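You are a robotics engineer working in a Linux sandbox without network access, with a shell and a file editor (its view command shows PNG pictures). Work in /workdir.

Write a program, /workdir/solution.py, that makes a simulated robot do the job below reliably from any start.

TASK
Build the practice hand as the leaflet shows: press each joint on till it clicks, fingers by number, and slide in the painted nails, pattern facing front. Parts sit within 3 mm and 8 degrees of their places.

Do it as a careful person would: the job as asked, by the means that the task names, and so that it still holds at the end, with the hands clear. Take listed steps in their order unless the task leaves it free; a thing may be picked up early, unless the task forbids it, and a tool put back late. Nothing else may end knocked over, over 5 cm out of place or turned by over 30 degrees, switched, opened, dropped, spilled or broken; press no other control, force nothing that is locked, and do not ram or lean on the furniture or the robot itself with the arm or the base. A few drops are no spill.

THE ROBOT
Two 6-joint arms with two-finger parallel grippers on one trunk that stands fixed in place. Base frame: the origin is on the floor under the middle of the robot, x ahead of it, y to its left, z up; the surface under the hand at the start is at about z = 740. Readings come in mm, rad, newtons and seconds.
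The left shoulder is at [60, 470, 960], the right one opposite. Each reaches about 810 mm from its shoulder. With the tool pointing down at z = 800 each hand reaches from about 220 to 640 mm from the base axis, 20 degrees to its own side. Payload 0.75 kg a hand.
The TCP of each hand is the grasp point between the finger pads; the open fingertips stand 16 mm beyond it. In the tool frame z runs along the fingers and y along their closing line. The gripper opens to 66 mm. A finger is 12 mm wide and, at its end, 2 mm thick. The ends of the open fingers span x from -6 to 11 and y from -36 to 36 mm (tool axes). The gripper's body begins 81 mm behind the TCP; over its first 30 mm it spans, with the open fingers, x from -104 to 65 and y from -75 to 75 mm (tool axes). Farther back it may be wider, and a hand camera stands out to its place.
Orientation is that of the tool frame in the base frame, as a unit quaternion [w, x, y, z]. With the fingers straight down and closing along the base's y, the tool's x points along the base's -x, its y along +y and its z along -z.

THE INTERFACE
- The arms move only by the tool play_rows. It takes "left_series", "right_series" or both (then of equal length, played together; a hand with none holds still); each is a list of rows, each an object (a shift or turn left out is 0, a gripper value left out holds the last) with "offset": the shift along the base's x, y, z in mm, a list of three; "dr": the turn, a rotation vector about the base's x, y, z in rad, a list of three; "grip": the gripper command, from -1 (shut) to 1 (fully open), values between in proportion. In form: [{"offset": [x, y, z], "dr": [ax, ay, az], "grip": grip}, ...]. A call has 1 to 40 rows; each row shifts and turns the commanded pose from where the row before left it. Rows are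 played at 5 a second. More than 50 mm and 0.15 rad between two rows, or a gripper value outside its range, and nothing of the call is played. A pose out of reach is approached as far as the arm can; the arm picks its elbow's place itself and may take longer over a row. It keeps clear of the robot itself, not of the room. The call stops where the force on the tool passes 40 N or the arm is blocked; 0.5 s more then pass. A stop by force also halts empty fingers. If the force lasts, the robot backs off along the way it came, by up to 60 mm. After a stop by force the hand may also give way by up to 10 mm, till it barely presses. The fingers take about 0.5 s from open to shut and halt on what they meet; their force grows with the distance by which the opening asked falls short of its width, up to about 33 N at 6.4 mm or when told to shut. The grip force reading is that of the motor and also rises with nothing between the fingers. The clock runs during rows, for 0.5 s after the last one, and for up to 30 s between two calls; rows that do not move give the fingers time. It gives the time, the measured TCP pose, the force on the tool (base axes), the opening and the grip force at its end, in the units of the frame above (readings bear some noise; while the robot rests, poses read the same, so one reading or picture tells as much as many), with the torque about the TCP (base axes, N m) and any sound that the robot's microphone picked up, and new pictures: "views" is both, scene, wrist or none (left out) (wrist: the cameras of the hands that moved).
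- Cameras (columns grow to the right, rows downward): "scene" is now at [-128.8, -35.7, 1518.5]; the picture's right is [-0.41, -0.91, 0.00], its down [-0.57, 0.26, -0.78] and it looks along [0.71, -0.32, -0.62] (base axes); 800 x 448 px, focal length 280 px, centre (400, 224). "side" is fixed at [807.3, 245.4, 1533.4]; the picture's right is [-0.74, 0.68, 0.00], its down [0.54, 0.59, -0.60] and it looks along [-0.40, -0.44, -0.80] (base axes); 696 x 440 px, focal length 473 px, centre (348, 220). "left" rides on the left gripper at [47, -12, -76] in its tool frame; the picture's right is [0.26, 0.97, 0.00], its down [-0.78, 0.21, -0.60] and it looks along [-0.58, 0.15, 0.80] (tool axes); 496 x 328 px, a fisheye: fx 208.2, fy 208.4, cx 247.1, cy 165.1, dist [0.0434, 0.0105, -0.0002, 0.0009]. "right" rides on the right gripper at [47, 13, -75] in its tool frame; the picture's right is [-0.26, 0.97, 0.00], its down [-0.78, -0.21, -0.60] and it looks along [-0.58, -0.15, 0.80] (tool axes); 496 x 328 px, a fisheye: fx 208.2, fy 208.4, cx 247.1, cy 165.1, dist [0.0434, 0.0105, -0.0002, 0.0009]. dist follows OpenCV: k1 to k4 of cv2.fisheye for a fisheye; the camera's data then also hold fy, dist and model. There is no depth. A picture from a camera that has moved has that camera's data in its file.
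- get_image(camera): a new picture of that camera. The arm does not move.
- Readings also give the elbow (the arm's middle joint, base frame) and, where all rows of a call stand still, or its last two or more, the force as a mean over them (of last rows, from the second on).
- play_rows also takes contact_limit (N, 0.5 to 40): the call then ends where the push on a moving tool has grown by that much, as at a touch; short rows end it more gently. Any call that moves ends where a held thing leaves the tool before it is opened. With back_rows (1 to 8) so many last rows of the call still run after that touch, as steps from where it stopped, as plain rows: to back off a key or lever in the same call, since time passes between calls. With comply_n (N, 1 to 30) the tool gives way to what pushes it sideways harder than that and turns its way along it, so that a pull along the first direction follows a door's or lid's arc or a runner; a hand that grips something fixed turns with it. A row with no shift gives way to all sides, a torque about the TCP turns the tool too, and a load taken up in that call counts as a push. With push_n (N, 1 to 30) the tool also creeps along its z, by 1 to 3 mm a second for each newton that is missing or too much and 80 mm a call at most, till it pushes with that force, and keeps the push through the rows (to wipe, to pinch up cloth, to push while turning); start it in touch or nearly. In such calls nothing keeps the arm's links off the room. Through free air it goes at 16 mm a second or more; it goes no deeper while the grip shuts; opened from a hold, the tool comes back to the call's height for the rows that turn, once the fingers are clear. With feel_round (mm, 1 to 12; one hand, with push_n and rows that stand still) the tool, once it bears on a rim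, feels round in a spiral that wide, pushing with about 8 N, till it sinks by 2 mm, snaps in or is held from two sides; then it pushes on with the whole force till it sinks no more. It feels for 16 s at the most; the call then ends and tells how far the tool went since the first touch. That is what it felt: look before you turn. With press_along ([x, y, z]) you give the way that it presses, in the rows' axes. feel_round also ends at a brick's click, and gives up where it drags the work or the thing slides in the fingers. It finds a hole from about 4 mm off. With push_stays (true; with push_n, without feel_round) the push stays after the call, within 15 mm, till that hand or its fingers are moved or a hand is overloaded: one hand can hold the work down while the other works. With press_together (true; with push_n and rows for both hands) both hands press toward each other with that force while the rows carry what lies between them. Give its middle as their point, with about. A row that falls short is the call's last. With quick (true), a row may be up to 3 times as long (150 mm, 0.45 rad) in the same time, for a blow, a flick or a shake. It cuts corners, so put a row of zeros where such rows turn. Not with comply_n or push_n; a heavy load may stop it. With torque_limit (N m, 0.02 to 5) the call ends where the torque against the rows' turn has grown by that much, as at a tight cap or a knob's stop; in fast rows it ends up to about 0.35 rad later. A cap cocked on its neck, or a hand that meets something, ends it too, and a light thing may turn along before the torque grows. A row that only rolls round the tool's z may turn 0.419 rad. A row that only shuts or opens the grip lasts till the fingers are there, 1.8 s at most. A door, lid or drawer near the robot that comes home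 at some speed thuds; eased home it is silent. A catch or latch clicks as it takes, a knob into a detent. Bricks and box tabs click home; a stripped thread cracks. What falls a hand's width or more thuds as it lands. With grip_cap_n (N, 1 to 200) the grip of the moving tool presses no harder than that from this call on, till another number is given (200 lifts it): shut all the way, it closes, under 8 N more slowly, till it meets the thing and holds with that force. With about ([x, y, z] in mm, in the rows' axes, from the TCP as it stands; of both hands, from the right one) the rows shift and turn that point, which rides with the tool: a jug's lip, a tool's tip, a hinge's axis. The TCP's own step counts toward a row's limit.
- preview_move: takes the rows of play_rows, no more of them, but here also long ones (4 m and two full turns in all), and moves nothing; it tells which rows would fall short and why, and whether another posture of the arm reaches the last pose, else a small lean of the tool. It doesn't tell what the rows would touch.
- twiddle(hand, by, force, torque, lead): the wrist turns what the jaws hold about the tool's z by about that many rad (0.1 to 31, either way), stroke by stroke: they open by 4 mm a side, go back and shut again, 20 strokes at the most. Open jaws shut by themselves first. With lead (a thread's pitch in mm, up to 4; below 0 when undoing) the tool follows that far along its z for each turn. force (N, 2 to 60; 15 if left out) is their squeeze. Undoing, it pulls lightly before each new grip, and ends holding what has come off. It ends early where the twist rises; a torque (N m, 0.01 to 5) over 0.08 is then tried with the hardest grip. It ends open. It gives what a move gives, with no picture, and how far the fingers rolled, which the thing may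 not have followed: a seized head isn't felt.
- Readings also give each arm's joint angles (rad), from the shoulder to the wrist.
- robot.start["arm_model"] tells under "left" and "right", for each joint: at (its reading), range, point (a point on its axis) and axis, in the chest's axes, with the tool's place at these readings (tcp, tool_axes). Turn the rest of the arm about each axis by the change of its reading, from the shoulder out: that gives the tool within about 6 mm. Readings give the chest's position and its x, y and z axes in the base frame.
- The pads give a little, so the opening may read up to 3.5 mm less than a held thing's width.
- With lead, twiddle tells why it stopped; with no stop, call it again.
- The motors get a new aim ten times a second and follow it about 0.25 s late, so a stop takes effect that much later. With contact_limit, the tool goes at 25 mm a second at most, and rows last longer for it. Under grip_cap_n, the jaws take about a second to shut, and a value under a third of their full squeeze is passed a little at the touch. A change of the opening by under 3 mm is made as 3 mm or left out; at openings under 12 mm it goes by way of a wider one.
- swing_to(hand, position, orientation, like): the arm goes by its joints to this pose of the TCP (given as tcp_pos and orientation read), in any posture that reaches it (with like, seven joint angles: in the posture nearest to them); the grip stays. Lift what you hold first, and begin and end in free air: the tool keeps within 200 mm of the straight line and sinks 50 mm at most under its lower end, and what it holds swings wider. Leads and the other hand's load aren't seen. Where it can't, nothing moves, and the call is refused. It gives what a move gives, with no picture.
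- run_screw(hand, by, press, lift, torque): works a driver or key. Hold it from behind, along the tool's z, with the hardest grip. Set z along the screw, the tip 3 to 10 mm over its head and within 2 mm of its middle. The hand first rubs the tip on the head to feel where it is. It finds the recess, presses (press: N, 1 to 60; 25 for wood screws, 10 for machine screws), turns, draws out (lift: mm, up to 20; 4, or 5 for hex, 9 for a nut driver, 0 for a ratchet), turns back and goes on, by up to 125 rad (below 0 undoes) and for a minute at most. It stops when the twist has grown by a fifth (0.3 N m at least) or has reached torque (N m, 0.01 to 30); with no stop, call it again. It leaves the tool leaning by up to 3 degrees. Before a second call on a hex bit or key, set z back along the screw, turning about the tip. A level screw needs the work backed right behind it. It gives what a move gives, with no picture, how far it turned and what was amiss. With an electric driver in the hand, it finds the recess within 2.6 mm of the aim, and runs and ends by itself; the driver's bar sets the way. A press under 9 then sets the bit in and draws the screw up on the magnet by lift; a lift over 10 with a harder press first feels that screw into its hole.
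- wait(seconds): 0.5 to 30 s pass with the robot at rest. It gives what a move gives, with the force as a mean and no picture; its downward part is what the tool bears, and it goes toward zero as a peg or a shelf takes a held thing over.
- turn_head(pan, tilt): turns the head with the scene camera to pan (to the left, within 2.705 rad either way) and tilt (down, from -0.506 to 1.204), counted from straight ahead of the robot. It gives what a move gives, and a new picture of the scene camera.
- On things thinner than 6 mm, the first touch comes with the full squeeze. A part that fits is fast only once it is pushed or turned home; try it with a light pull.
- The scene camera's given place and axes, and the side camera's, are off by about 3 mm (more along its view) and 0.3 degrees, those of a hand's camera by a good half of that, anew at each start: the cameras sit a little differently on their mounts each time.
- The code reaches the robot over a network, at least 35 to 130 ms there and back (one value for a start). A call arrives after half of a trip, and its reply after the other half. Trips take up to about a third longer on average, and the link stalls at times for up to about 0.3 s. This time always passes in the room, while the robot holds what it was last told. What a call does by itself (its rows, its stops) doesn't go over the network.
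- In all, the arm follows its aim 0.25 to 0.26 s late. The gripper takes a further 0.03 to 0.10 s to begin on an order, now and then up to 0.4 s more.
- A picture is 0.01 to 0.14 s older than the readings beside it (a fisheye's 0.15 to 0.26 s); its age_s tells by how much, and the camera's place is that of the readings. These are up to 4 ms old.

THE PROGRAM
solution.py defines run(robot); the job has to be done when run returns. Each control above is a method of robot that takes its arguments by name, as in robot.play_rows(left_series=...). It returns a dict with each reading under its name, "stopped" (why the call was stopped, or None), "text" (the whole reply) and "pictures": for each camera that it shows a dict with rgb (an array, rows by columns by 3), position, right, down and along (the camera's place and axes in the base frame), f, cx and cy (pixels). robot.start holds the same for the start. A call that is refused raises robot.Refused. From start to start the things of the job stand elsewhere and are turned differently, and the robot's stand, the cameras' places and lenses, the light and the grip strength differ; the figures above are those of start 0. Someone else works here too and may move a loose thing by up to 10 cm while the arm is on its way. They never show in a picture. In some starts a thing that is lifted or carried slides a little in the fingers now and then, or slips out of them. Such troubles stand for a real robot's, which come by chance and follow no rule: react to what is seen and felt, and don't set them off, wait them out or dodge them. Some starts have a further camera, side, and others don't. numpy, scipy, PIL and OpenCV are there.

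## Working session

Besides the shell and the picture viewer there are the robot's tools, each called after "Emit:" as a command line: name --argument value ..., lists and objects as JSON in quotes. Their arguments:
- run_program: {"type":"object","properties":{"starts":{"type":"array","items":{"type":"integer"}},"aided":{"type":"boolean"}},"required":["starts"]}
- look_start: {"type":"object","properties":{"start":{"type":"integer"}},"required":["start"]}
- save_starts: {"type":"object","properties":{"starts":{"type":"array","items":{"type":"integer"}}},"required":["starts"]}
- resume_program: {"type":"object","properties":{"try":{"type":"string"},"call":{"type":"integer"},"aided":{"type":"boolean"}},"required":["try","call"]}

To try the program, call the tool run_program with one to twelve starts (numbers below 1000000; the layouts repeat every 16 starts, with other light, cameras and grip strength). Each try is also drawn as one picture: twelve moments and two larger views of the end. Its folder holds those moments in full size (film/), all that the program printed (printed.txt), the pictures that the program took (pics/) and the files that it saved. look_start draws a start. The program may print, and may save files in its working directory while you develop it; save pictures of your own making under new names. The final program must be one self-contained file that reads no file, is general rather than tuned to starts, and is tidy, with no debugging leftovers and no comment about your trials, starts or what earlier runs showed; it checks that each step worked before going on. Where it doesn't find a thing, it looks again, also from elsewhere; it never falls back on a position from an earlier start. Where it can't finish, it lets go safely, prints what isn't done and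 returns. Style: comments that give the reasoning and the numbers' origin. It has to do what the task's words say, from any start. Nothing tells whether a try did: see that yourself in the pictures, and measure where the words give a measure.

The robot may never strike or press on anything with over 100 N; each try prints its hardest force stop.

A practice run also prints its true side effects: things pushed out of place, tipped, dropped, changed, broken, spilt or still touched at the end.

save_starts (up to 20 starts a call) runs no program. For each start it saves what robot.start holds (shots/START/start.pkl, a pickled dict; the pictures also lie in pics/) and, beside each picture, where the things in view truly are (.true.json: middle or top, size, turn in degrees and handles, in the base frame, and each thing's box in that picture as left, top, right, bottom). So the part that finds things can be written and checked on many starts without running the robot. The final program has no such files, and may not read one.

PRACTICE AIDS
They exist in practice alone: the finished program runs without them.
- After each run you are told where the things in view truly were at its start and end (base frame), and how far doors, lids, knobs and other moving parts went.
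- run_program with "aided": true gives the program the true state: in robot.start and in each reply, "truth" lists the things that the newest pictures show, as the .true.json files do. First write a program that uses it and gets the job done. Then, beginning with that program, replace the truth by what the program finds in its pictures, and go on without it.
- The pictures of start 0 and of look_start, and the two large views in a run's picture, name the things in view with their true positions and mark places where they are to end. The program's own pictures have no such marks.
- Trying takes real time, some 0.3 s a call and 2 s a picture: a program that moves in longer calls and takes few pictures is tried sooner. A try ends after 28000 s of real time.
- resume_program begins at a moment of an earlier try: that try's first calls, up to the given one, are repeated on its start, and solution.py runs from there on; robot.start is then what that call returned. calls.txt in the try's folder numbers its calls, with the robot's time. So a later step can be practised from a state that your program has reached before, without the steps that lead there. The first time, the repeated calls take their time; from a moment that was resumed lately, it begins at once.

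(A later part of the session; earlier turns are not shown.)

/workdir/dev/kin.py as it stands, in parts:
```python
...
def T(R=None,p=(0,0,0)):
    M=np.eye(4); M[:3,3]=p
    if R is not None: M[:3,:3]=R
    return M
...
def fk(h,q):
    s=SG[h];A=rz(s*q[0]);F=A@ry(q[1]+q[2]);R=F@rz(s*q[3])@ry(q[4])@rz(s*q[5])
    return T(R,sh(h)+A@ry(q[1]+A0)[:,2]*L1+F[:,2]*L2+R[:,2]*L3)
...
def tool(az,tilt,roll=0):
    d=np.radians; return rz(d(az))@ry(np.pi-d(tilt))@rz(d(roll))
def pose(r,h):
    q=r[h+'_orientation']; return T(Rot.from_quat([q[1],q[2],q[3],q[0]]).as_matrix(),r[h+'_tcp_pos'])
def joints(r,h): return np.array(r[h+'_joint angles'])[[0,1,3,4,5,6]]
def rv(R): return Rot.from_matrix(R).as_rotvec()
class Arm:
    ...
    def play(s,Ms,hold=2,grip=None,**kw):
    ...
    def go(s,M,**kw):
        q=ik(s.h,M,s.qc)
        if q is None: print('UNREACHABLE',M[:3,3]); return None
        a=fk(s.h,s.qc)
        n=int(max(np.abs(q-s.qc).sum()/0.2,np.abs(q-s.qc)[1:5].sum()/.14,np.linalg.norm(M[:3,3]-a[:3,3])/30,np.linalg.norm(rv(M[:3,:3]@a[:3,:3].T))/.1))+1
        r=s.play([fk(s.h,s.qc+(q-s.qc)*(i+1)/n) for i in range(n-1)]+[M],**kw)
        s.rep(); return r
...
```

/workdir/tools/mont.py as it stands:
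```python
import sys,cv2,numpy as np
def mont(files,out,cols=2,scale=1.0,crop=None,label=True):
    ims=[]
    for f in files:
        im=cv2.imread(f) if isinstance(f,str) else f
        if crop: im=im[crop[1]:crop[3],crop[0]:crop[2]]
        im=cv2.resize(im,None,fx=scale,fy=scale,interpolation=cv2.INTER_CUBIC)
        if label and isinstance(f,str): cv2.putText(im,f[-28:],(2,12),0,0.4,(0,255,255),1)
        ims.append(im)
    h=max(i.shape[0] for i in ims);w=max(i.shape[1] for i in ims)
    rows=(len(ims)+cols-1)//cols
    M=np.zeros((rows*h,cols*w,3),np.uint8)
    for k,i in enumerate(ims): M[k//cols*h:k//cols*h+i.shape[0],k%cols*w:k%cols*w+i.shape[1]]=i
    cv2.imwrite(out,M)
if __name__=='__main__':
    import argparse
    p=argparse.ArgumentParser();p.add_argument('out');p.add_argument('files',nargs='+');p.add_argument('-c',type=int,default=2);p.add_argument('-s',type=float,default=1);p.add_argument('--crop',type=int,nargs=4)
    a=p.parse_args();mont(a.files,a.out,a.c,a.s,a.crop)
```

```bash
cd /workdir/dev; cat > t7.py <<'E'
from kin import *
import pickle,collections
L=pickle.load(open('../runs/008_start4/log.pkl','rb'))
q0=L[0]['qc'];G=collections.defaultdict(list)
for e in L:
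    if 'tag' in e: G[e['tag'][:3]].append(e)
np.set_printoptions(precision=1,linewidth=250)
for k,E in G.items():
    print(k)
    if k[0]=='j':
        Q=np.array([joints(e['r'],'right')-q0 for e in E])*1000
        print('  read',np.round(Q[:,k[1]]).astype(int))
        P=np.array([e['r']['right_tcp_pos'] for e in E]);a=fk('right',q0+np.eye(6)[k[1]]*.001)[:3,3]-fk('right',q0)[:3,3]
        print('  tcp ',(P-P[0])@a/(a@a))
        print('  others range',np.ptp(Q,axis=0))
    else:
        P=np.array([np.array(e['r']['right_tcp_pos'])-e['cmd'][:3,3] for e in E]);print(P.T)
E
python t7.py
```

```text
('j', 0, 0)
  read [-8 -8 -8 -8 -8 -6 -6 -6 -5 -5 -5 -1 -1 -1 -1  2  2  4  4  6  6  6  8  9 11 11 11 13 15 16]
  tcp  [ 0.   0.  -0.5  0.3  2.5  2.6  2.7  3.3  4.5  5.   5.1  8.1  8.4  8.9  9.1 11.3 12.5 13.2 13.3 15.4 16.  16.3 16.9 19.5 20.9 21.5 21.8 22.6 23.8 25.7]
  others range [24.  0.  3. 11.  9.  9.]
('j', 0, 1)
  read [-8 -8 -8 -8 -8 -8 -8 -8 -5 -5 -5 -5 -3 -1  1  1  1  2  4  4  4  6  6  8  8  9  9 11 15 15]
  tcp  [ 0.  -0.   0.1 -0.1  0.   0.3  0.5  0.8  4.1  4.5  4.7  5.   7.   7.6  9.8 10.  11.  12.7 13.8 14.2 14.4 16.2 16.4 18.1 18.6 20.  20.3 21.6 23.6 24.7]
  others range [23.  0.  1.  9.  8.  0.]
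('j', 1, 0)
  read [-16 -13 -13 -11 -11  -9  -8  -8  -6  -6  -6   1   1   1   1   3   5   5   5   6   6  12  13  15  15  15  15  19  19  19]
  tcp  [ 0.   2.7  3.2  4.8  4.9  8.2 10.1 10.3 10.5 10.9 11.  19.5 19.9 19.5 19.7 20.6 21.8 22.6 22.6 22.8 23.7 29.3 32.4 32.4 32.9 32.3 32.5 34.7 34.7 34.3]
  others range [ 3. 35.  4.  7. 12.  5.]
('j', 1, 1)
  read [-8 -4 -4 -4 -4 -4  1  1  1  3  5  5  6  6  6  8  8  8 10 12 13 15 19 22 22 22 24 24 24 24]
  tcp  [ 0.   3.8  3.8  3.9  4.1  4.4 11.2 11.  10.9 10.9 12.3 12.3 14.3 14.4 14.4 15.1 15.  15.3 16.7 19.2 19.4 20.3 27.2 28.4 28.4 28.4 29.  29.  27.9 27.8]
  others range [ 0. 32.  7.  5. 16.  0.]
('j', 4, 0)
  read [ 4  4  4 11 11 11 11 11 11 15 15 15 15 27 27 27 27 27 27 27 27 27 36 36 36 36 36 36 36 41]
  tcp  [ 0.  -0.5 -1.3  4.5  3.7  2.9  0.5 -0.1 -0.6  1.8  1.   0.5  0.2 13.2 12.5 11.  10.   9.2  8.4  8.1  8.4  8.2 15.7 14.6 13.8 12.7 12.1 11.  10.7 14.1]
  others range [ 2.  5.  6.  5. 37.  0.]
('j', 4, 1)
  read [ 9  9  9  9  9  9  9 27 27 27 27 29 29 27 27 27 27 27 27 27 44 44 44 44 44 44 44 44 44 44]
  tcp  [ 0.  -0.3 -0.5 -1.1 -1.4 -1.6 -2.1 14.4 13.3 12.5 11.6 10.9 10.3 10.1  9.2  9.3  9.1  9.1  8.5  8.5 15.2 14.9 14.  13.4 12.9 12.6 12.6 12.6 12.6 12.3]
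  others range [ 0.  2. 11.  6. 35.  7.]
('c', 2, 0)
[[ 0.5  0.5  0.4  0.4  0.6  0.9  1.3  1.3  1.5  1.4  1.5  1.3  1.2  1.6  1.   1.1  1.3  0.9  1.3  1.2  1.6  1.5  1.1  1.1  1.3]
 [-0.5 -0.5 -0.6 -0.6 -0.5 -0.3 -0.3 -0.4 -0.2 -0.3 -0.  -0.5 -0.3 -0.  -0.8 -0.8 -0.5 -0.6 -0.5 -0.5 -0.2 -0.3 -0.6 -0.4 -0.4]
 [-4.7 -4.1 -3.8 -3.1 -2.1 -1.2 -0.2  0.6  0.4  0.2  0.2 -0.1  0.4  0.1 -0.4  0.3  0.5  0.1  0.4  0.2  0.3  0.5 -0.1  0.2  0. ]]
('c', 0, 0)
[[-3.1 -2.8 -3.7 -3.5 -3.7 -3.9 -4.4 -4.4 -4.1 -4.3 -4.2 -4.2 -4.  -4.5 -4.2 -4.1 -4.  -3.9 -4.1 -3.6 -3.4 -4.2 -4.3 -3.9 -3.7]
 [-0.9 -0.1 -0.1 -1.3 -0.7 -0.3 -0.3 -0.  -0.8 -0.3  0.1 -0.1  0.4 -0.1 -0.  -0.  -0.6 -0.3  0.2 -0.6 -0.4 -0.4 -0.   0.4  0.7]
 [-5.8 -6.  -5.9 -5.7 -5.9 -5.6 -5.7 -5.9 -5.8 -6.1 -6.3 -5.9 -6.  -5.9 -6.  -6.5 -5.8 -6.5 -5.9 -6.1 -6.4 -6.3 -6.5 -5.9 -6.1]]
('n', 1, 0)
[[ 2.4  2.1]
 [-1.7 -1.5]
 [ 0.3  1.2]]
('n', 3, 0)
[[ 2.   2.1]
 [-1.7 -1.6]
 [-0.1  1. ]]
('n', 10, 0)
[[ 1.8  2.2]
 [-1.7 -1.3]
 [-0.5  0.4]]
```

```bash
cd /workdir/dev; cat >> t7.py <<'E'
print('-----')
for k in(('c',2,0),('c',0,0),('j',4,1)):
    E=G[k]
    print(np.round(1000*np.array([joints(e['r'],'right')-e['qc'] for e in E]).T).astype(int))
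    print(np.round(1000*np.array([e['qc']-E[0]['qc'] for e in E]).T).astype(int)[:,-1])
    print('rot err',np.round(1000*np.array([rv(pose(e['r'],'right')[:3,:3]@e['cmd'][:3,:3].T) for e in E]).T).astype(int))
    print('pos err',np.array([np.array(e['r']['right_tcp_pos'])-e['cmd'][:3,3] for e in E]).T)
E
python t7.py | sed -n '/-----/,$p'
```

```text
-----
[[ -8  -8  -8  -8  -8  -8  -8  -8  -8  -8  -8  -8  -8  -8  -8  -8  -8  -8  -8  -8  -8  -8  -8  -8  -8]
 [ 15  13  12  11  10   9   7   8   9   8   9   8   7   8   8   7   7   5   6   7   6   7   6   6   7]
 [-16 -15 -15 -14 -16 -17 -18 -20 -21 -19 -20 -19 -20 -20 -16 -18 -19 -15 -17 -18 -20 -19 -16 -17 -18]
 [ 27  27  27  27  27  27  27  27  26  26  26  26  26  26  26  26  26  26  26  25  27  27  27  27  27]
 [ 23  24  23  24  26  23  24  27  26  26  24  24  27  26  23  26  25  23  23  25  24  24  24  23  25]
 [-30 -30 -30 -30 -30 -30 -30 -30 -29 -31 -31 -31 -31 -31 -31 -31 -31 -30 -30 -30 -30 -30 -30 -30 -30]]
[  0  31  35   2 -66  -3]
rot err [[-4 -3 -3 -2  0  1  1  1  1  1  1  0  0  0  0  0  0  0  0  0  0  0  0  1  1]
 [24 23 23 21 20 18 18 18 18 18 18 15 15 15 15 15 15 15 15 15 15 15 15 16 16]
 [10  9  9  7 10  8  8  8  8  8  8  8  8  8  8  8  8  8  8  8  8  8  8  5  5]]
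pos err [[ 0.5  0.5  0.4  0.4  0.6  0.9  1.3  1.3  1.5  1.4  1.5  1.3  1.2  1.6  1.   1.1  1.3  0.9  1.3  1.2  1.6  1.5  1.1  1.1  1.3]
 [-0.5 -0.5 -0.6 -0.6 -0.5 -0.3 -0.3 -0.4 -0.2 -0.3 -0.  -0.5 -0.3 -0.  -0.8 -0.8 -0.5 -0.6 -0.5 -0.5 -0.2 -0.3 -0.6 -0.4 -0.4]
 [-4.7 -4.1 -3.8 -3.1 -2.1 -1.2 -0.2  0.6  0.4  0.2  0.2 -0.1  0.4  0.1 -0.4  0.3  0.5  0.1  0.4  0.2  0.3  0.5 -0.1  0.2  0. ]]
[[ -5  -4  -3  -4  -3  -4  -2  -1  -3  -1   0  -3  -2  -1   0  -1  -4  -2  -1  -3  -3  -2  -1  -2  -1]
 [ 10  10   8   7   7   7   6   8   6   8   8   8   8   5   7   9   7   8   8   8   8   7   9   9  10]
 [ -3  -5  -1  -1   0  -2   1   0   1   1  -2   2  -1   3  -1  -2  -1   0  -3  -2  -3   2  -1  -3  -4]
 [ 26  25  24  26  25  26  25  24  25  24  24  24  23  24  25  24  25  24  23  24  23  22  23  22  21]
 [ 22  23  21  20  20  20  20  20  18  18  19  18  20  18  20  22  22  21  23  21  21  19  19  21  20]
 [-28 -26 -27 -28 -28 -28 -26 -24 -26 -26 -24 -26 -24 -24 -26 -24 -26 -26 -24 -25 -26 -24 -24 -23 -23]]
[ -31   62 -104   22   43  -42]
rot err [[-7 -7 -6 -7 -7 -7 -7 -7 -7 -7 -7 -7 -7 -7 -7 -7 -7 -7 -7 -8 -8 -8 -8 -8 -8]
 [25 25 28 25 25 25 25 25 25 25 25 25 25 25 25 27 27 27 27 27 27 27 27 27 27]
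 [11 11 14 11 11 11 11 11 11 11 11 11 11 11 11 11 11 11 11 13 13 13 13 13 13]]
pos err [[-3.1 -2.8 -3.7 -3.5 -3.7 -3.9 -4.4 -4.4 -4.1 -4.3 -4.2 -4.2 -4.  -4.5 -4.2 -4.1 -4.  -3.9 -4.1 -3.6 -3.4 -4.2 -4.3 -3.9 -3.7]
 [-0.9 -0.1 -0.1 -1.3 -0.7 -0.3 -0.3 -0.  -0.8 -0.3  0.1 -0.1  0.4 -0.1 -0.  -0.  -0.6 -0.3  0.2 -0.6 -0.4 -0.4 -0.   0.4  0.7]
 [-5.8 -6.  -5.9 -5.7 -5.9 -5.6 -5.7 -5.9 -5.8 -6.1 -6.3 -5.9 -6.  -5.9 -6.  -6.5 -5.8 -6.5 -5.9 -6.1 -6.4 -6.3 -6.5 -5.9 -6.1]]
[[ -8  -8  -8  -8  -8  -8  -8  -8  -8  -8  -8  -8  -8  -8  -8  -8  -8  -8  -8  -8  -8  -8  -8  -8  -8  -8  -8  -8  -8  -8]
 [ 17  17  15  15  15  15  15  15  15  15  15  15  15  15  15  15  15  15  15  15  15  15  15  15  15  15  15  15  15  15]
 [  4   4   4   4   4   4   4   2   2   2   0   0   0   0   0   0   0   0   0  -2  -5  -7  -7  -7  -7  -7  -7  -7  -7  -7]
 [ 33  33  33  33  33  33  33  33  33  31  31  31  31  31  31  29  29  29  29  29  27  27  27  27  27  27  27  27  27  27]
 [  9   8   7   6   5   4   3  20  19  18  17  18  17  14  13  12  11  10   9   8  24  23  22  21  20  19  18  17  16  15]
 [-37 -37 -37 -37 -37 -37 -37 -37 -37 -37 -37 -37 -37 -37 -37 -32 -30 -30 -30 -30 -30 -30 -30 -30 -30 -30 -30 -30 -30 -30]]
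[ 0  0  0  0 29  0]
rot err [[ -6  -5  -5  -4  -3  -3  -2 -11 -11 -10  -7  -8  -7  -7  -6  -5  -6  -6  -5  -4 -11  -9  -8  -7  -7  -6  -5  -5  -4  -4]
 [ 28  28  27  26  25  24  23  36  35  35  33  31  31  30  29  28  27  26  25  25  33  32  32  31  30  29  28  28  27  26]
 [ 11  11  11  11  11  11  12  14  14  14  14  12  12  12  12  10  10  10  10  10   8   9   9   9   9   9   9   8   8   8]]
pos err [[ -1.9  -1.8  -1.6  -1.4  -1.2  -1.1  -1.   -3.2  -3.   -2.8  -2.5  -2.5  -2.2  -2.1  -1.9  -1.5  -1.4  -1.2  -1.   -0.9  -1.8  -1.7  -1.4  -1.2  -1.1  -0.8  -0.7  -0.5  -0.4  -0.3]
 [ -2.   -1.9  -1.8  -1.7  -1.5  -1.4  -1.2  -3.   -2.8  -2.7  -2.5  -2.3  -2.1  -2.   -1.8  -2.   -1.9  -1.8  -1.7  -1.6  -2.5  -2.4  -2.2  -2.1  -1.9  -1.8  -1.7  -1.6  -1.5  -1.4]
 [-11.  -10.8 -10.6 -10.4 -10.3 -10.1  -9.9 -11.1 -10.8 -10.5 -10.3  -9.9  -9.7  -9.5  -9.3  -9.2  -9.   -8.9  -8.7  -8.6  -8.6  -8.4  -8.2  -8.1  -7.9  -7.8  -7.7  -7.6  -7.5  -7.3]]
```

```bash
cd /workdir; cat > solution.py <<'E'
import sys; sys.path.insert(0,'/workdir/dev')
from kin import *
import pickle
def run(robot):
    log=[];R=Arm(robot,'right',log)
    R.go(T(tool(40,30),[500,-120,930]));q0=R.qc.copy()
    e=np.eye(6)
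    def seq(name,j,vals,pre=None):
        R.play([fk('right',q0-e[j]*.04)],hold=0);R.play([fk('right',q0)],hold=0)
        for k in vals:
            Ms=[fk('right',q0+e[j]*k*.001)]
            if pre is not None: Ms=[fk('right',q0+e[j]*k*.001+pre)]+Ms
            R.play(Ms,hold=0);log[-1]['tag']=(name,j,k)
    seq('a',5,range(0,60,2))
    seq('b',5,range(0,500,25))
    seq('c',4,range(0,40,2),e[5]*.05)
    seq('d',4,range(0,60,3))
    seq('e',4,range(0,300,15))
    pickle.dump(log,open('log.pkl','wb'))
E
cat > dev/t7.py <<'E'
from kin import *
import pickle,collections,sys
L=pickle.load(open(f'/workdir/runs/{sys.argv[1]}/log.pkl','rb'))
q0=L[0]['qc'];G=collections.defaultdict(list)
for e in L:
    if 'tag' in e: G[e['tag'][:2]].append(e)
np.set_printoptions(precision=1,linewidth=250)
for k,E in G.items():
    print(k,[e['tag'][2] for e in E])
    print(np.round(1000*np.array([joints(e['r'],'right')-e['qc'] for e in E]).T).astype(int))
    print(np.round(1000*np.array([e['r']['right_orientation'] for e in E]).T).astype(int))
E
```

```text
(no output)
```

Emit:
run_program --starts '[4]' --aided true

```text
start 4: the program crashed; ended at 44 s after 56 calls; force stops 0; side effects: none; picture: runs/009_start4/film.png
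truly, at the start (base frame, mm): wrist cuff middle [499.0, 63.0, 759.0], turned 16.0 degrees; painted nail middle [605.0, -238.0, 769.0], turned -90.0 degrees; painted nail middle [605.0, -318.0, 769.0], turned -90.0 degrees; painted nail middle [605.0, -198.0, 769.0], turned -90.0 degrees; painted nail middle [605.0, -158.0, 769.0], turned -90.0 degrees; painted nail middle [605.0, -278.0, 769.0], turned -90.0 degrees; practice palm middle [588.0, 138.0, 795.0], turned -90.0 degrees; practice thumb middle [377.0, -273.0, 748.0], turned -173.0 degrees; practice fingertip middle [538.0, -158.0, 766.0], turned -90.0 degrees; practice finger middle [475.0, -158.0, 774.0], turned -90.0 degrees; practice fingertip middle [573.0, -209.0, 757.0], turned -146.0 degrees; practice finger middle [457.0, -321.0, 756.0], turned -19.0 degrees; practice fingertip middle [538.0, -238.0, 766.0], turned -90.0 degrees; practice finger middle [475.0, -198.0, 776.0], turned -90.0 degrees; practice fingertip middle [678.0, -248.0, 749.0], turned 14.0 degrees; practice finger middle [475.0, -238.0, 770.0], turned -90.0 degrees
truly, at the end (base frame, mm): wrist cuff middle [499.0, 63.0, 759.0], turned 16.0 degrees; painted nail middle [605.0, -238.0, 769.0], turned -90.0 degrees; painted nail middle [605.0, -318.0, 769.0], turned -90.0 degrees; painted nail middle [605.0, -198.0, 769.0], turned -90.0 degrees; painted nail middle [605.0, -158.0, 769.0], turned -90.0 degrees; painted nail middle [605.0, -278.0, 769.0], turned -90.0 degrees; practice palm middle [588.0, 138.0, 795.0], turned -90.0 degrees; practice thumb middle [377.0, -273.0, 748.0], turned -173.0 degrees; practice fingertip middle [538.0, -158.0, 766.0], turned -90.0 degrees; practice finger middle [475.0, -158.0, 774.0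], turned -90.0 degrees; practice fingertip middle [573.0, -209.0, 757.0], turned -146.0 degrees; practice finger middle [457.0, -321.0, 756.0], turned -19.0 degrees; practice fingertip middle [538.0, -238.0, 766.0], turned -90.0 degrees; practice finger middle [475.0, -198.0, 776.0], turned -90.0 degrees; practice fingertip middle [678.0, -248.0, 749.0], turned 14.0 degrees; practice finger middle [475.0, -238.0, 770.0], turned -90.0 degrees
1 right at [ 495.5 -120.5  927. ] err [-4.5 -0.5 -3. ] dq mrad [ -1.  -2.  12.  27.   2. -25.] F [-3.7, -2.0, 0.3] w 66.0
Traceback (most recent call last):
  File "solution.py", line 16, in run
    seq('c',4,range(0,40,2),e[5]*.05)
    ~~~^^^^^^^^^^^^^^^^^^^^^^^^^^^^^^
  File "solution.py", line 9, in seq
    R.play([fk('right',q0-e[j]*.04)],hold=0);R.play([fk('right',q0)],hold=0)
    ~~~~~~^^^^^^^^^^^^^^^^^^^^^^^^^^^^^^^^^^
  File "/workdir/dev/kin.py", line 48, in play
    r=s.robot.play_rows(**{s.h+'_series':rows[:40]},**k); rows=rows[40:]
Refused: row 1 steps farther than a row can; nothing moved
```

```bash
cd /workdir/dev; python t7.py 009_start4; head -c 900 ../runs/009_start4/calls.txt
```

```text
1 3.0 s play_rows
2 3.7 s play_rows
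3 4.7 s play_rows
4 5.6 s play_rows
5 6.4 s play_rows
6 7.1 s play_rows
7 7.9 s play_rows
8 8.6 s play_rows
9 9.3 s play_rows
10 10.1 s play_rows
11 10.9 s play_rows
12 11.7 s play_rows
13 12.4 s play_rows
14 13.2 s play_rows
15 13.9 s play_rows
16 14.7 s play_rows
17 15.4 s play_rows
18 16.2 s play_rows
19 16.9 s play_rows
20 17.7 s play_rows
21 18.4 s play_rows
22 19.2 s play_rows
23 19.9 s play_rows
24 20.6 s play_rows
25 21.4 s play_rows
26 22.1 s play_rows
27 22.9 s play_rows
28 23.6 s play_rows
29 24.4 s play_rows
30 25.1 s play_rows
31 25.9 s play_rows
32 26.6 s play_rows
33 27.4 s play_rows
34 28.1 s play_rows
35 28.9 s play_rows
36 29.6 s play_rows
37 30.4 s play_rows
38 31.1 s play_rows
39 31.9 s play_rows
40 32.7 s play_rows
41 33.4 s play_rows
42 34.2 s play_rows
43 34.9 s play_rows
44 35.7 s play_rows
45 36.5 s play_rows
46 37.3 s play_rowTraceback (most recent call last):
  File "/workdir/dev/t7.py", line 3, in <module>
    L=pickle.load(open(f'/workdir/runs/{sys.argv[1]}/log.pkl','rb'))
                  ~~~~^^^^^^^^^^^^^^^^^^^^^^^^^^^^^^^^^^^^^^^^^^^^^
FileNotFoundError: [Errno 2] No such file or directory: '/workdir/runs/009_start4/log.pkl'
```

```bash
cd /workdir; sed -i "s/R.play(\[fk('right',q0-e\[j\]\*.04)\],hold=0);R.play/R.go(fk('right',q0-e[j]*.04));R.play/" solution.py; grep -n "R.go" solution.py
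```

```text
6:    R.go(T(tool(40,30),[500,-120,930]));q0=R.qc.copy()
9:        R.go(fk('right',q0-e[j]*.04));R.play([fk('right',q0)],hold=0)
```

Emit:
run_program --starts '[4]' --aided true

```text
start 4: the program ran to its end; ended at 100 s after 121 calls; force stops 0; side effects: none; picture: runs/010_start4/film.png
truly, at the start (base frame, mm): wrist cuff middle [499.0, 63.0, 759.0], turned 16.0 degrees; painted nail middle [605.0, -238.0, 769.0], turned -90.0 degrees; painted nail middle [605.0, -318.0, 769.0], turned -90.0 degrees; painted nail middle [605.0, -198.0, 769.0], turned -90.0 degrees; painted nail middle [605.0, -158.0, 769.0], turned -90.0 degrees; painted nail middle [605.0, -278.0, 769.0], turned -90.0 degrees; practice palm middle [588.0, 138.0, 795.0], turned -90.0 degrees; practice thumb middle [377.0, -273.0, 748.0], turned -173.0 degrees; practice fingertip middle [538.0, -158.0, 766.0], turned -90.0 degrees; practice finger middle [475.0, -158.0, 774.0], turned -90.0 degrees; practice fingertip middle [573.0, -209.0, 757.0], turned -146.0 degrees; practice finger middle [457.0, -321.0, 756.0], turned -19.0 degrees; practice fingertip middle [538.0, -238.0, 766.0], turned -90.0 degrees; practice finger middle [475.0, -198.0, 776.0], turned -90.0 degrees; practice fingertip middle [678.0, -248.0, 749.0], turned 14.0 degrees; practice finger middle [475.0, -238.0, 770.0], turned -90.0 degrees
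truly, at the end (base frame, mm): wrist cuff middle [499.0, 63.0, 759.0], turned 16.0 degrees; painted nail middle [605.0, -238.0, 769.0], turned -90.0 degrees; painted nail middle [605.0, -318.0, 769.0], turned -90.0 degrees; painted nail middle [605.0, -198.0, 769.0], turned -90.0 degrees; painted nail middle [605.0, -158.0, 769.0], turned -90.0 degrees; painted nail middle [605.0, -278.0, 769.0], turned -90.0 degrees; practice palm middle [588.0, 138.0, 795.0], turned -90.0 degrees; practice thumb middle [377.0, -273.0, 748.0], turned -173.0 degrees; practice fingertip middle [538.0, -158.0, 766.0], turned -90.0 degrees; practice finger middle [475.0, -158.0, 774.0], turned -90.0 degrees; practice fingertip middle [573.0, -209.0, 757.0], turned -146.0 degrees; practice finger middle [457.0, -321.0, 756.0], turned -19.0 degrees; practice fingertip middle [538.0, -238.0, 766.0], turned -90.0 degrees; practice finger middle [475.0, -198.0, 776.0], turned -90.0 degrees; practice fingertip middle [678.0, -248.0, 749.0], turned 14.0 degrees; practice finger middle [475.0, -238.0, 770.0], turned -90.0 degrees
1 right at [ 494.8 -121.2  926.4] err [-5.2 -1.2 -3.6] dq mrad [ -1.  -4.  12.  24.   8. -19.] F [-4.8, -2.9, 0.0] w 66.0
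2 right at [ 495.1 -119.9  926.6] err [-4.9  0.1 -3.4] dq mrad [ -1.  -2.   9.  31.   8. -26.] F [-5.1, -3.3, -0.6] w 66.0
34 right at [ 497.7 -120.6  926.8] err [-2.3 -0.6 -3.2] dq mrad [ -5.   1.   4.  26.   6. -18.] F [0.5, 0.7, 1.0] w 66.0
56 right at [ 502.4 -115.9  929.8] err [-3.07 -0.   -4.32] dq mrad [ -5.   3.   7.  36.   4. -33.] F [-3.2, -1.2, 0.0] w 66.0
78 right at [ 503.5 -116.7  929.9] err [-1.97 -0.8  -4.22] dq mrad [ -6.   5.   4.  33.   6. -28.] F [0.4, 1.6, 0.4] w 66.0
100 right at [ 502.9 -117.6  928.9] err [-2.57 -1.7  -5.22] dq mrad [ -6.   5.   4.  29.  13. -25.] F [-1.1, -0.2, 0.1] w 66.0
```

```bash
cd /workdir/dev; python t7.py 010_start4
```

```text
('a', 5) [0, 2, 4, 6, 8, 10, 12, 14, 16, 18, 20, 22, 24, 26, 28, 30, 32, 34, 36, 38, 40, 42, 44, 46, 48, 50, 52, 54, 56, 58]
[[ -1  -1  -3  -3  -3  -3  -3  -3  -3  -3  -3  -3  -3  -3  -3  -3  -3  -3  -3  -3  -3  -3  -3  -3  -3  -3  -5  -5  -5  -5]
 [ -1  -1  -1  -1  -1  -1  -1  -1  -1  -1  -1  -1  -1  -1   1   1   1   1   1   1   1   1   1   1   1   1   1   1   1   1]
 [  9   9   9   9   9   7   7   7   7   7   7   7   7   7   7   5   5   5   5   5   5   5   5   5   5   5   5   5   5   5]
 [ 33  33  33  33  33  33  33  26  26  26  27  27  24  24  24  24  24  24  24  20  20  20  22  22  22  22  20  24  24  24]
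 [  6   6   6   6   8   9   9   4   2   4   4   4   4   2   2   2   4   4   4   4   2   2   2   4   4   4   6   6   8   8]
 [-37 -39 -41 -43 -36 -38 -40 -28 -30 -32 -34 -36 -24 -26 -28 -30 -32 -34 -36 -22 -24 -26 -28 -30 -32 -34 -22 -24 -26 -28]]
[[ 235  235  235  235  234  235  235  237  237  237  237  237  236  236  236  236  236  236  236  236  236  236  236  235  235  235  235  234  233  233]
 [-338 -338 -338 -338 -334 -333 -333 -328 -328 -328 -328 -328 -323 -323 -323 -322 -322 -322 -322 -316 -316 -316 -316 -316 -316 -316 -310 -309 -309 -309]
 [ 906  906  906  906  908  908  908  909  909  909  910  910  911  911  911  912  912  912  912  914  914  914  914  914  914  914  916  917  917  917]
 [  95   95   95   95   96   95   95   95   96   96   95   95   96   96   96   97   97   97   97   97   97   97   97   97   97   97   98   99   99   99]]
('b', 5) [0, 25, 50, 75, 100, 125, 150, 175, 200, 225, 250, 275, 300, 325, 350, 375, 400, 425, 450, 475]
[[ -5  -5  -5  -5  -5  -5  -5  -5  -5  -5  -5  -5  -5  -5  -5  -5  -5  -5  -5  -5]
 [  1   3   3   3   3   3   3   3   3   3   3   3   3   3   3   3   3   3   3   3]
 [  4   4   5   5   5   5   5   5   5   5   5   5   5   5   5   5   5   5   7   7]
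 [ 31  27  27  24  26  27  22  20  22  24  20  22  17  26  24  12  17  19  13  17]
 [ 13   6  -1   6   2   6   6   2   6   4  -1   1  -3   4  -3  -3   1  -3  -6  -1]
 [-40 -30 -31 -31 -36 -38 -24 -23 -29 -30 -30 -27 -21 -34 -31 -17 -20 -25 -24 -21]]
[[ 233  235  237  233  232  229  228  229  226  225  226  224  224  219  219  219  216  215  215  211]
 [-339 -323 -312 -302 -292 -281 -264 -253 -243 -231 -221 -207 -194 -185 -172 -157 -145 -136 -124 -110]
 [ 907  912  915  919  922  926  930  933  936  939  941  944  947  949  951  954  956  957  958  960]
 [  93   97  100  100  104  107  110  112  115  118  120  124  127  129  134  133  136  139  142  145]]
('c', 4) [0, 2, 4, 6, 8, 10, 12, 14, 16, 18, 20, 22, 24, 26, 28, 30, 32, 34, 36, 38]
[[ -5  -5  -5  -5  -5  -5  -5  -5  -5  -5  -5  -5  -5  -5  -5  -5  -5  -5  -5  -5]
 [  3   3   3   3   3   3   3   3   3   3   3   3   3   3   3   3   5   5   5   5]
 [  5   5   5   5   5   5   5   5   5   5   5   4   4   4   4   4   4   4   4   4]
 [ 31  31  27  29  31  27  26  29  26  29  26  22  27  27  24  26  24  24  29  33]
 [  9   7  12   7  10   6  11   6   7   5   7  14  12   8   6   6   4   5   8   6]
 [-19 -26 -14 -16 -23 -19 -16 -16 -12 -19 -16 -14 -14 -12 -11 -14  -9 -14 -18 -23]]
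[[ 233  233  229  231  230  231  227  228  227  227  225  222  222  222  223  222  222  220  216  217]
 [-329 -332 -328 -328 -331 -330 -329 -329 -328 -331 -330 -330 -329 -328 -327 -329 -327 -330 -330 -332]
 [ 910  909  912  911  911  911  912  912  912  911  912  913  913  914  914  913  914  914  914  913]
 [  95   94   94   95   94   94   92   94   93   92   92   89   91   91   91   91   90   90   90   91]]
('d', 4) [0, 3, 6, 9, 12, 15, 18, 21, 24, 27, 30, 33, 36, 39, 42, 45, 48, 51, 54, 57]
[[ -6  -6  -6  -6  -6  -6  -6  -6  -6  -5  -5  -5  -5  -5  -5  -5  -5  -5  -6  -6]
 [  5   5   5   5   5   5   5   5   5   5   5   5   5   5   5   5   5   5   5   5]
 [  4   5   5   5   5   5   5   5   5   5   5   5   5   5   4   5   4   4   4   4]
 [ 29  27  27  27  27  26  26  24  24  24  24  24  22  22  22  20  27  27  27  27]
 [  1   3   2   4   1   5   2   4   3   0  13   3  10   7   2   6   5   9   8   5]
 [-26 -26 -26 -26 -26 -26 -26 -26 -26 -26 -23 -23 -23 -23 -23 -23 -23 -23 -23 -23]]
[[ 237  235  235  232  232  229  229  227  226  226  218  221  217  217  218  215  213  210  210  210]
 [-332 -333 -333 -334 -334 -334 -334 -335 -335 -335 -334 -333 -334 -334 -334 -335 -333 -334 -334 -334]
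 [ 908  908  908  909  909  910  910  910  910  910  913  912  913  913  913  913  914  915  915  915]
 [  94   94   94   93   93   91   91   90   90   89   88   88   87   87   87   85   87   87   87   86]]
('e', 4) [0, 15, 30, 45, 60, 75, 90, 105, 120, 135, 150, 165, 180, 195, 210, 225, 240, 255, 270, 285]
[[ -6  -6  -6  -6  -6  -6  -6  -6  -6  -6  -6  -6  -6  -6  -6  -6  -6  -6  -6  -6]
 [  5   5   5   5   5   5   5   5   5   5   5   5   5   5   5   5   5   5   5   5]
 [  4   4   4   4   4   4   2   2   2   2   2   2   2   2   2   2   2   2   2   2]
 [ 22  24  26  27  29  24  22  22  24  26  19  17  19  19  20  19  20  20  20  20]
 [  8   7   6   5   3  13   3   4   3   0   8   7   6   5   5   4   7   6   8   9]
 [-23 -23 -23 -23 -23 -23 -23 -23 -23 -23 -23 -18 -18 -18 -18 -18 -18 -18 -18 -18]]
[[ 235  228  222  215  208  197  195  188  181  176  166  159  152  146  138  132  123  116  108  101]
 [-332 -333 -333 -334 -333 -336 -337 -337 -338 -338 -340 -338 -339 -339 -340 -340 -341 -341 -342 -342]
 [ 909  910  912  914  915  917  918  919  920  922  923  925  926  927  928  929  930  931  932  933]
 [  92   90   88   88   87   82   80   79   77   76   70   68   66   65   63   61   59   57   54   52]]
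```

```bash
cd /workdir/dev; cat > t8.py <<'E'
import pickle,numpy as np,cv2,sys
sys.path.insert(0,'/workdir/tools')
from mont import mont
ims=[]
for s in(1,3,5,8,11,14):
    d=pickle.load(open(f'../shots/{s}/start.pkl','rb'))
    ims.append(d['pictures']['scene']['rgb'][:,:,::-1].copy())
mont(ims,'../v/a.png',2,1.0)
d=pickle.load(open(f'../shots/1/start.pkl','rb'))
for k,p in d['pictures'].items(): print(k,{a:b for a,b in p.items() if a!='rgb'})
print([('side' in pickle.load(open(f'../shots/{s}/start.pkl','rb'))['pictures']) for s in range(16)])
E
python t8.py
```

```text
scene {'position': array([-141.4,  -12.8, 1489.8]), 'right': array([-0.1906, -0.9817,  0.    ]), 'down': array([-0.8487,  0.1648, -0.5026]), 'along': array([ 0.4934, -0.0958, -0.8645]), 'f': 282.7, 'cx': 400.0, 'cy': 224.0, 'age_s': 0.045}
right {'position': array([ 326.6, -175.6, 1088.4]), 'right': array([ 0.2504,  0.9681, -0.0159]), 'down': array([ 0.7858, -0.1936,  0.5875]), 'along': array([ 0.5656, -0.1596, -0.8092]), 'f': 208.2, 'cx': 247.1, 'cy': 165.1, 'fy': 208.4, 'dist': array([ 0.0434,  0.0105, -0.0002,  0.0009]), 'model': 'fisheye', 'age_s': 0.224}
left {'position': array([ 228.2,   78.7, 1146.4]), 'right': array([-0.2536,  0.967 ,  0.0219]), 'down': array([0.7827, 0.1918, 0.5921]), 'along': array([ 0.5685,  0.1673, -0.8055]), 'f': 208.2, 'cx': 247.1, 'cy': 165.1, 'fy': 208.4, 'dist': array([ 0.0434,  0.0105, -0.0002,  0.0009]), 'model': 'fisheye', 'age_s': 0.169}
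side {'position': array([ 407.8,  595.9, 1324.7]), 'right': array([-0.9954, -0.0956,  0.    ]), 'down': array([-0.0536,  0.5581, -0.828 ]), 'along': array([ 0.0792, -0.8242, -0.5607]), 'f': 604.4, 'cx': 348.0, 'cy': 220.0, 'age_s': 0.083}
[True, True, True, True, True, True, True, True, True, True, True, True, True, True, True, True]
```

View /workdir/v/a.png

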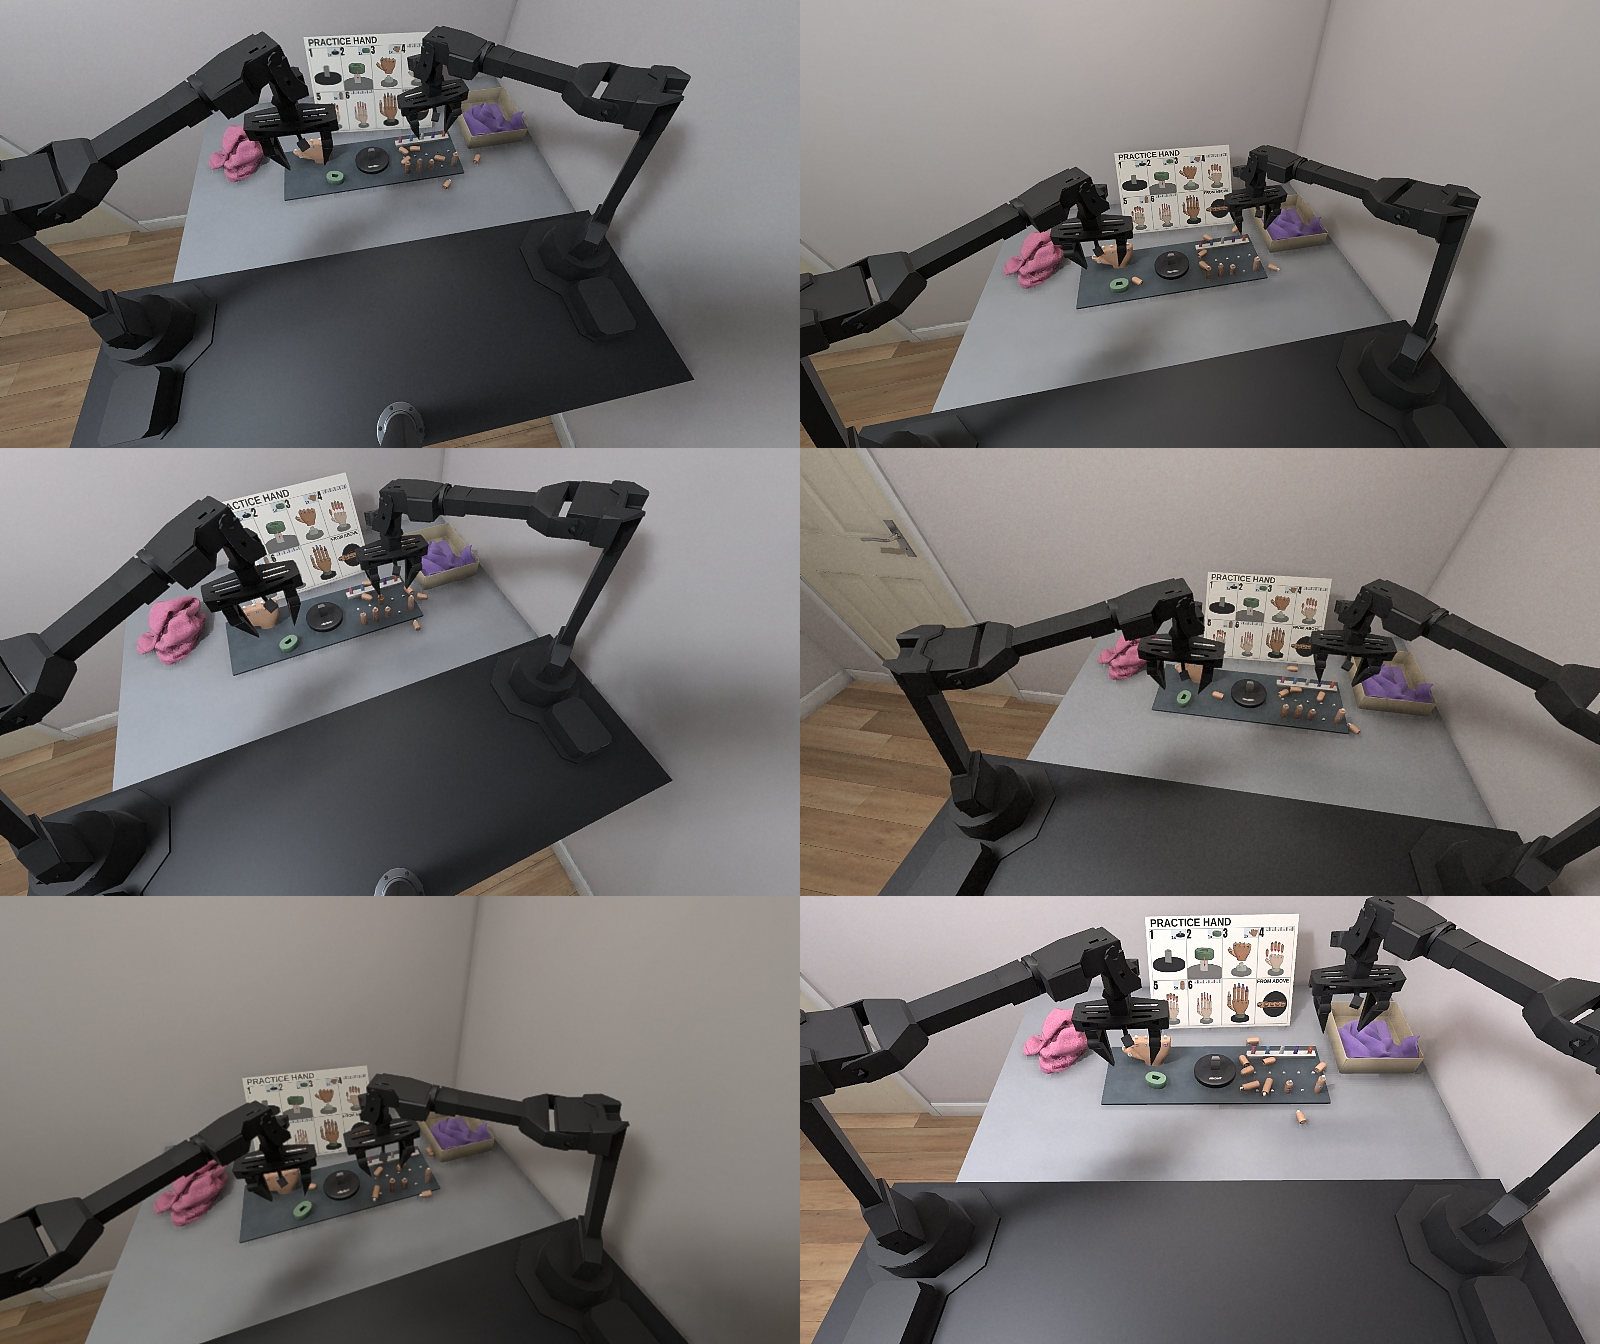

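```bash
cd /workdir/dev; cat > t8.py <<'E'
import pickle,numpy as np
def ray(s,u,v):
    p=pickle.load(open(f'../shots/{s}/start.pkl','rb'))['pictures']['scene']
    d=p['along']+p['right']*(u-400)/p['f']+p['down']*(v-224)/p['f'];return p['position'],d
for s,u,v in((14,400,284),(14,665,284),(14,135,284),(1,590,210),(1,692,378),(5,552,186),(5,672,332),(3,605,321),(14,670,272),(14,160,275)):
    o,d=ray(s,u,v);print(s,u,v,[np.round(o+d*(z-o[2])/d[2]) for z in(740,850,893)])
E
python t8.py
```

```text
14 400 284 [array([220.,  -2., 740.]), array([169.,  -2., 850.]), array([148.,  -2., 893.])]
14 665 284 [array([ 217., -605.,  740.]), array([ 166., -517.,  850.]), array([ 146., -483.,  893.])]
14 135 284 [array([224., 601., 740.]), array([171., 513., 850.]), array([151., 479., 893.])]
1 590 210 [array([ 222., -695.,  740.]), array([ 169., -595.,  850.]), array([ 148., -556.,  893.])]
1 692 378 [array([-251., -685.,  740.]), array([-235., -586.,  850.]), array([-228., -548.,  893.])]
5 552 186 [array([ 217., -692.,  740.]), array([ 164., -595.,  850.]), array([ 143., -557.,  893.])]
5 672 332 [array([-257., -685.,  740.]), array([-240., -588.,  850.]), array([-234., -550.,  893.])]
3 605 321 [array([ 221., -682.,  740.]), array([ 172., -588.,  850.]), array([ 153., -551.,  893.])]
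14 670 272 [array([ 247., -629.,  740.]), array([ 192., -538.,  850.]), array([ 170., -502.,  893.])]
14 160 275 [array([246., 552., 740.]), array([191., 472., 850.]), array([169., 440., 893.])]
```

```bash
cd /workdir/dev; cat > t9.py <<'E'
from kin import *
import pickle
def jac(h,q):
    M=fk(h,q);J=np.zeros((6,6))
    for j in range(6):
        N=fk(h,q+np.eye(6)[j]*1e-5);J[:3,j]=(N[:3,3]-M[:3,3])/1e-5/1000;J[3:,j]=rv(N[:3,:3]@M[:3,:3].T)/1e-5
    return J
for run in('007_start4','008_start4','005_start9','005_start4'):
  for h in('right','left'):
    L=[e for e in pickle.load(open(f'../runs/{run}/log.pkl','rb')) if e['h']==h and h+'_wrist_force' in e['r']]
    if run[2]=='7': L=L[:70]
    if len(L)<20: continue
    tau=np.array([jac(h,joints(e['r'],h)).T@np.r_[e['r'][h+'_wrist_force'],e['r'][h+'_wrist_torque']] for e in L])
    lag=np.array([joints(e['r'],h)-e['qc'] for e in L])
    print(run,h,len(L))
    for j in range(6):
        k=np.abs(lag[:,j]-np.median(lag[:,j]))<.06
        a,b=np.polyfit(lag[k,j],tau[k,j],1);print('  j',j+1,'kp %.1f'%a,'r %.2f'%np.corrcoef(lag[k,j],tau[k,j])[0,1],'tau 5..95',np.percentile(tau[:,j],[5,50,95]),'lag',np.round(1000*np.percentile(lag[:,j],[5,50,95])))
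E
python t9.py
```

```text
007_start4 right 70
  j 1 kp 28.6 r 0.48 tau 5..95 [-0.57 -0.05  0.5 ] lag [-14.  -5.   2.]
  j 2 kp 30.5 r 0.50 tau 5..95 [-1.15  0.2   1.65] lag [-6. 10. 33.]
  j 3 kp 170.0 r 0.74 tau 5..95 [-2.1   0.03  2.28] lag [-1.  8. 18.]
  j 4 kp 10.2 r 0.38 tau 5..95 [-0.2  -0.02  0.17] lag [18. 22. 31.]
  j 5 kp 31.2 r 0.13 tau 5..95 [-1.68 -0.2   1.58] lag [-8. -1.  5.]
  j 6 kp 11.6 r 0.76 tau 5..95 [-0.12 -0.    0.11] lag [-28. -21. -11.]
008_start4 right 257
  j 1 kp 40.0 r 0.45 tau 5..95 [-0.54  0.04  0.57] lag [-15.  -8.  -2.]
  j 2 kp 28.2 r 0.46 tau 5..95 [-1.17 -0.09  0.95] lag [-14.   5.  20.]
  j 3 kp 16.8 r 0.21 tau 5..95 [-1.17  0.    1.9 ] lag [-19.   9.  21.]
  j 4 kp 1.8 r 0.09 tau 5..95 [-0.13  0.03  0.15] lag [24. 31. 38.]
  j 5 kp 6.7 r 0.13 tau 5..95 [-0.57  0.08  1.12] lag [-5.  6. 26.]
  j 6 kp -0.1 r -0.01 tau 5..95 [-0.04  0.02  0.07] lag [-37. -31. -25.]
005_start9 right 84
  j 1 kp 12.9 r 0.16 tau 5..95 [-0.82  0.02  0.74] lag [-10.  -1.  11.]
  j 2 kp 8.8 r 0.21 tau 5..95 [-0.94  0.37  1.42] lag [-17.  10.  38.]
  j 3 kp 21.0 r 0.30 tau 5..95 [-2.06 -0.29  2.34] lag [-43.   2.  37.]
  j 4 kp -1.2 r -0.16 tau 5..95 [-0.22  0.02  0.21] lag [-61.   5.  30.]
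  j 5 kp 1.2 r 0.03 tau 5..95 [-1.58 -0.17  1.99] lag [-18.  13.  60.]
  j 6 kp 1.2 r 0.34 tau 5..95 [-0.11  0.01  0.1 ] lag [-36.  -2.  73.]
005_start9 left 63
  j 1 kp 18.4 r 0.31 tau 5..95 [-0.62  0.02  0.92] lag [-304.   -3.   14.]
  j 2 kp 12.9 r 0.32 tau 5..95 [-0.95  0.5   1.55] lag [-137.    0.   35.]
  j 3 kp 20.4 r 0.33 tau 5..95 [-1.96 -0.26  2.21] lag [-205.    8.   46.]
  j 4 kp 0.1 r 0.02 tau 5..95 [-0.18 -0.01  0.2 ] lag [-539.    6.   60.]
  j 5 kp -0.3 r -0.01 tau 5..95 [-1.67 -0.02  1.7 ] lag [-22.   8. 372.]
  j 6 kp 0.0 r 0.01 tau 5..95 [-0.08 -0.01  0.09] lag [-1839.    -9.    30.]
005_start4 right 68
  j 1 kp -5.7 r -0.14 tau 5..95 [-1.13 -0.08  1.02] lag [-37.   2.  36.]
  j 2 kp 0.1 r 0.00 tau 5..95 [-2.51  0.27  1.32] lag [-13.  20. 922.]
  j 3 kp 40.8 r 0.46 tau 5..95 [-2.12 -0.48  2.38] lag [-1160.    -8.    30.]
  j 4 kp 1.5 r 0.28 tau 5..95 [-0.23  0.01  0.18] lag [ -76.   16. 2693.]
  j 5 kp -15.8 r -0.24 tau 5..95 [-1.97  0.05  1.78] lag [-1982.     5.    47.]
  j 6 kp 0.3 r 0.09 tau 5..95 [-0.11 -0.02  0.09] lag [-127.   -2.  241.]
005_start4 left 61
  j 1 kp 11.3 r 0.22 tau 5..95 [-0.76  0.02  0.73] lag [ -8.   4. 272.]
  j 2 kp 15.2 r 0.33 tau 5..95 [-1.38 -0.05  1.85] lag [-23.  19. 341.]
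  j 3 kp 17.7 r 0.33 tau 5..95 [-1.91  0.1   2.68] lag [-1813.   -20.    24.]
  j 4 kp 1.3 r 0.16 tau 5..95 [-0.21  0.02  0.23] lag [-1496.     1.   625.]
  j 5 kp -6.6 r -0.15 tau 5..95 [-1.84  0.04  2.08] lag [ -16.   22. 1321.]
  j 6 kp 0.2 r 0.05 tau 5..95 [-0.11  0.02  0.08] lag [-1800.    -6.   416.]
```

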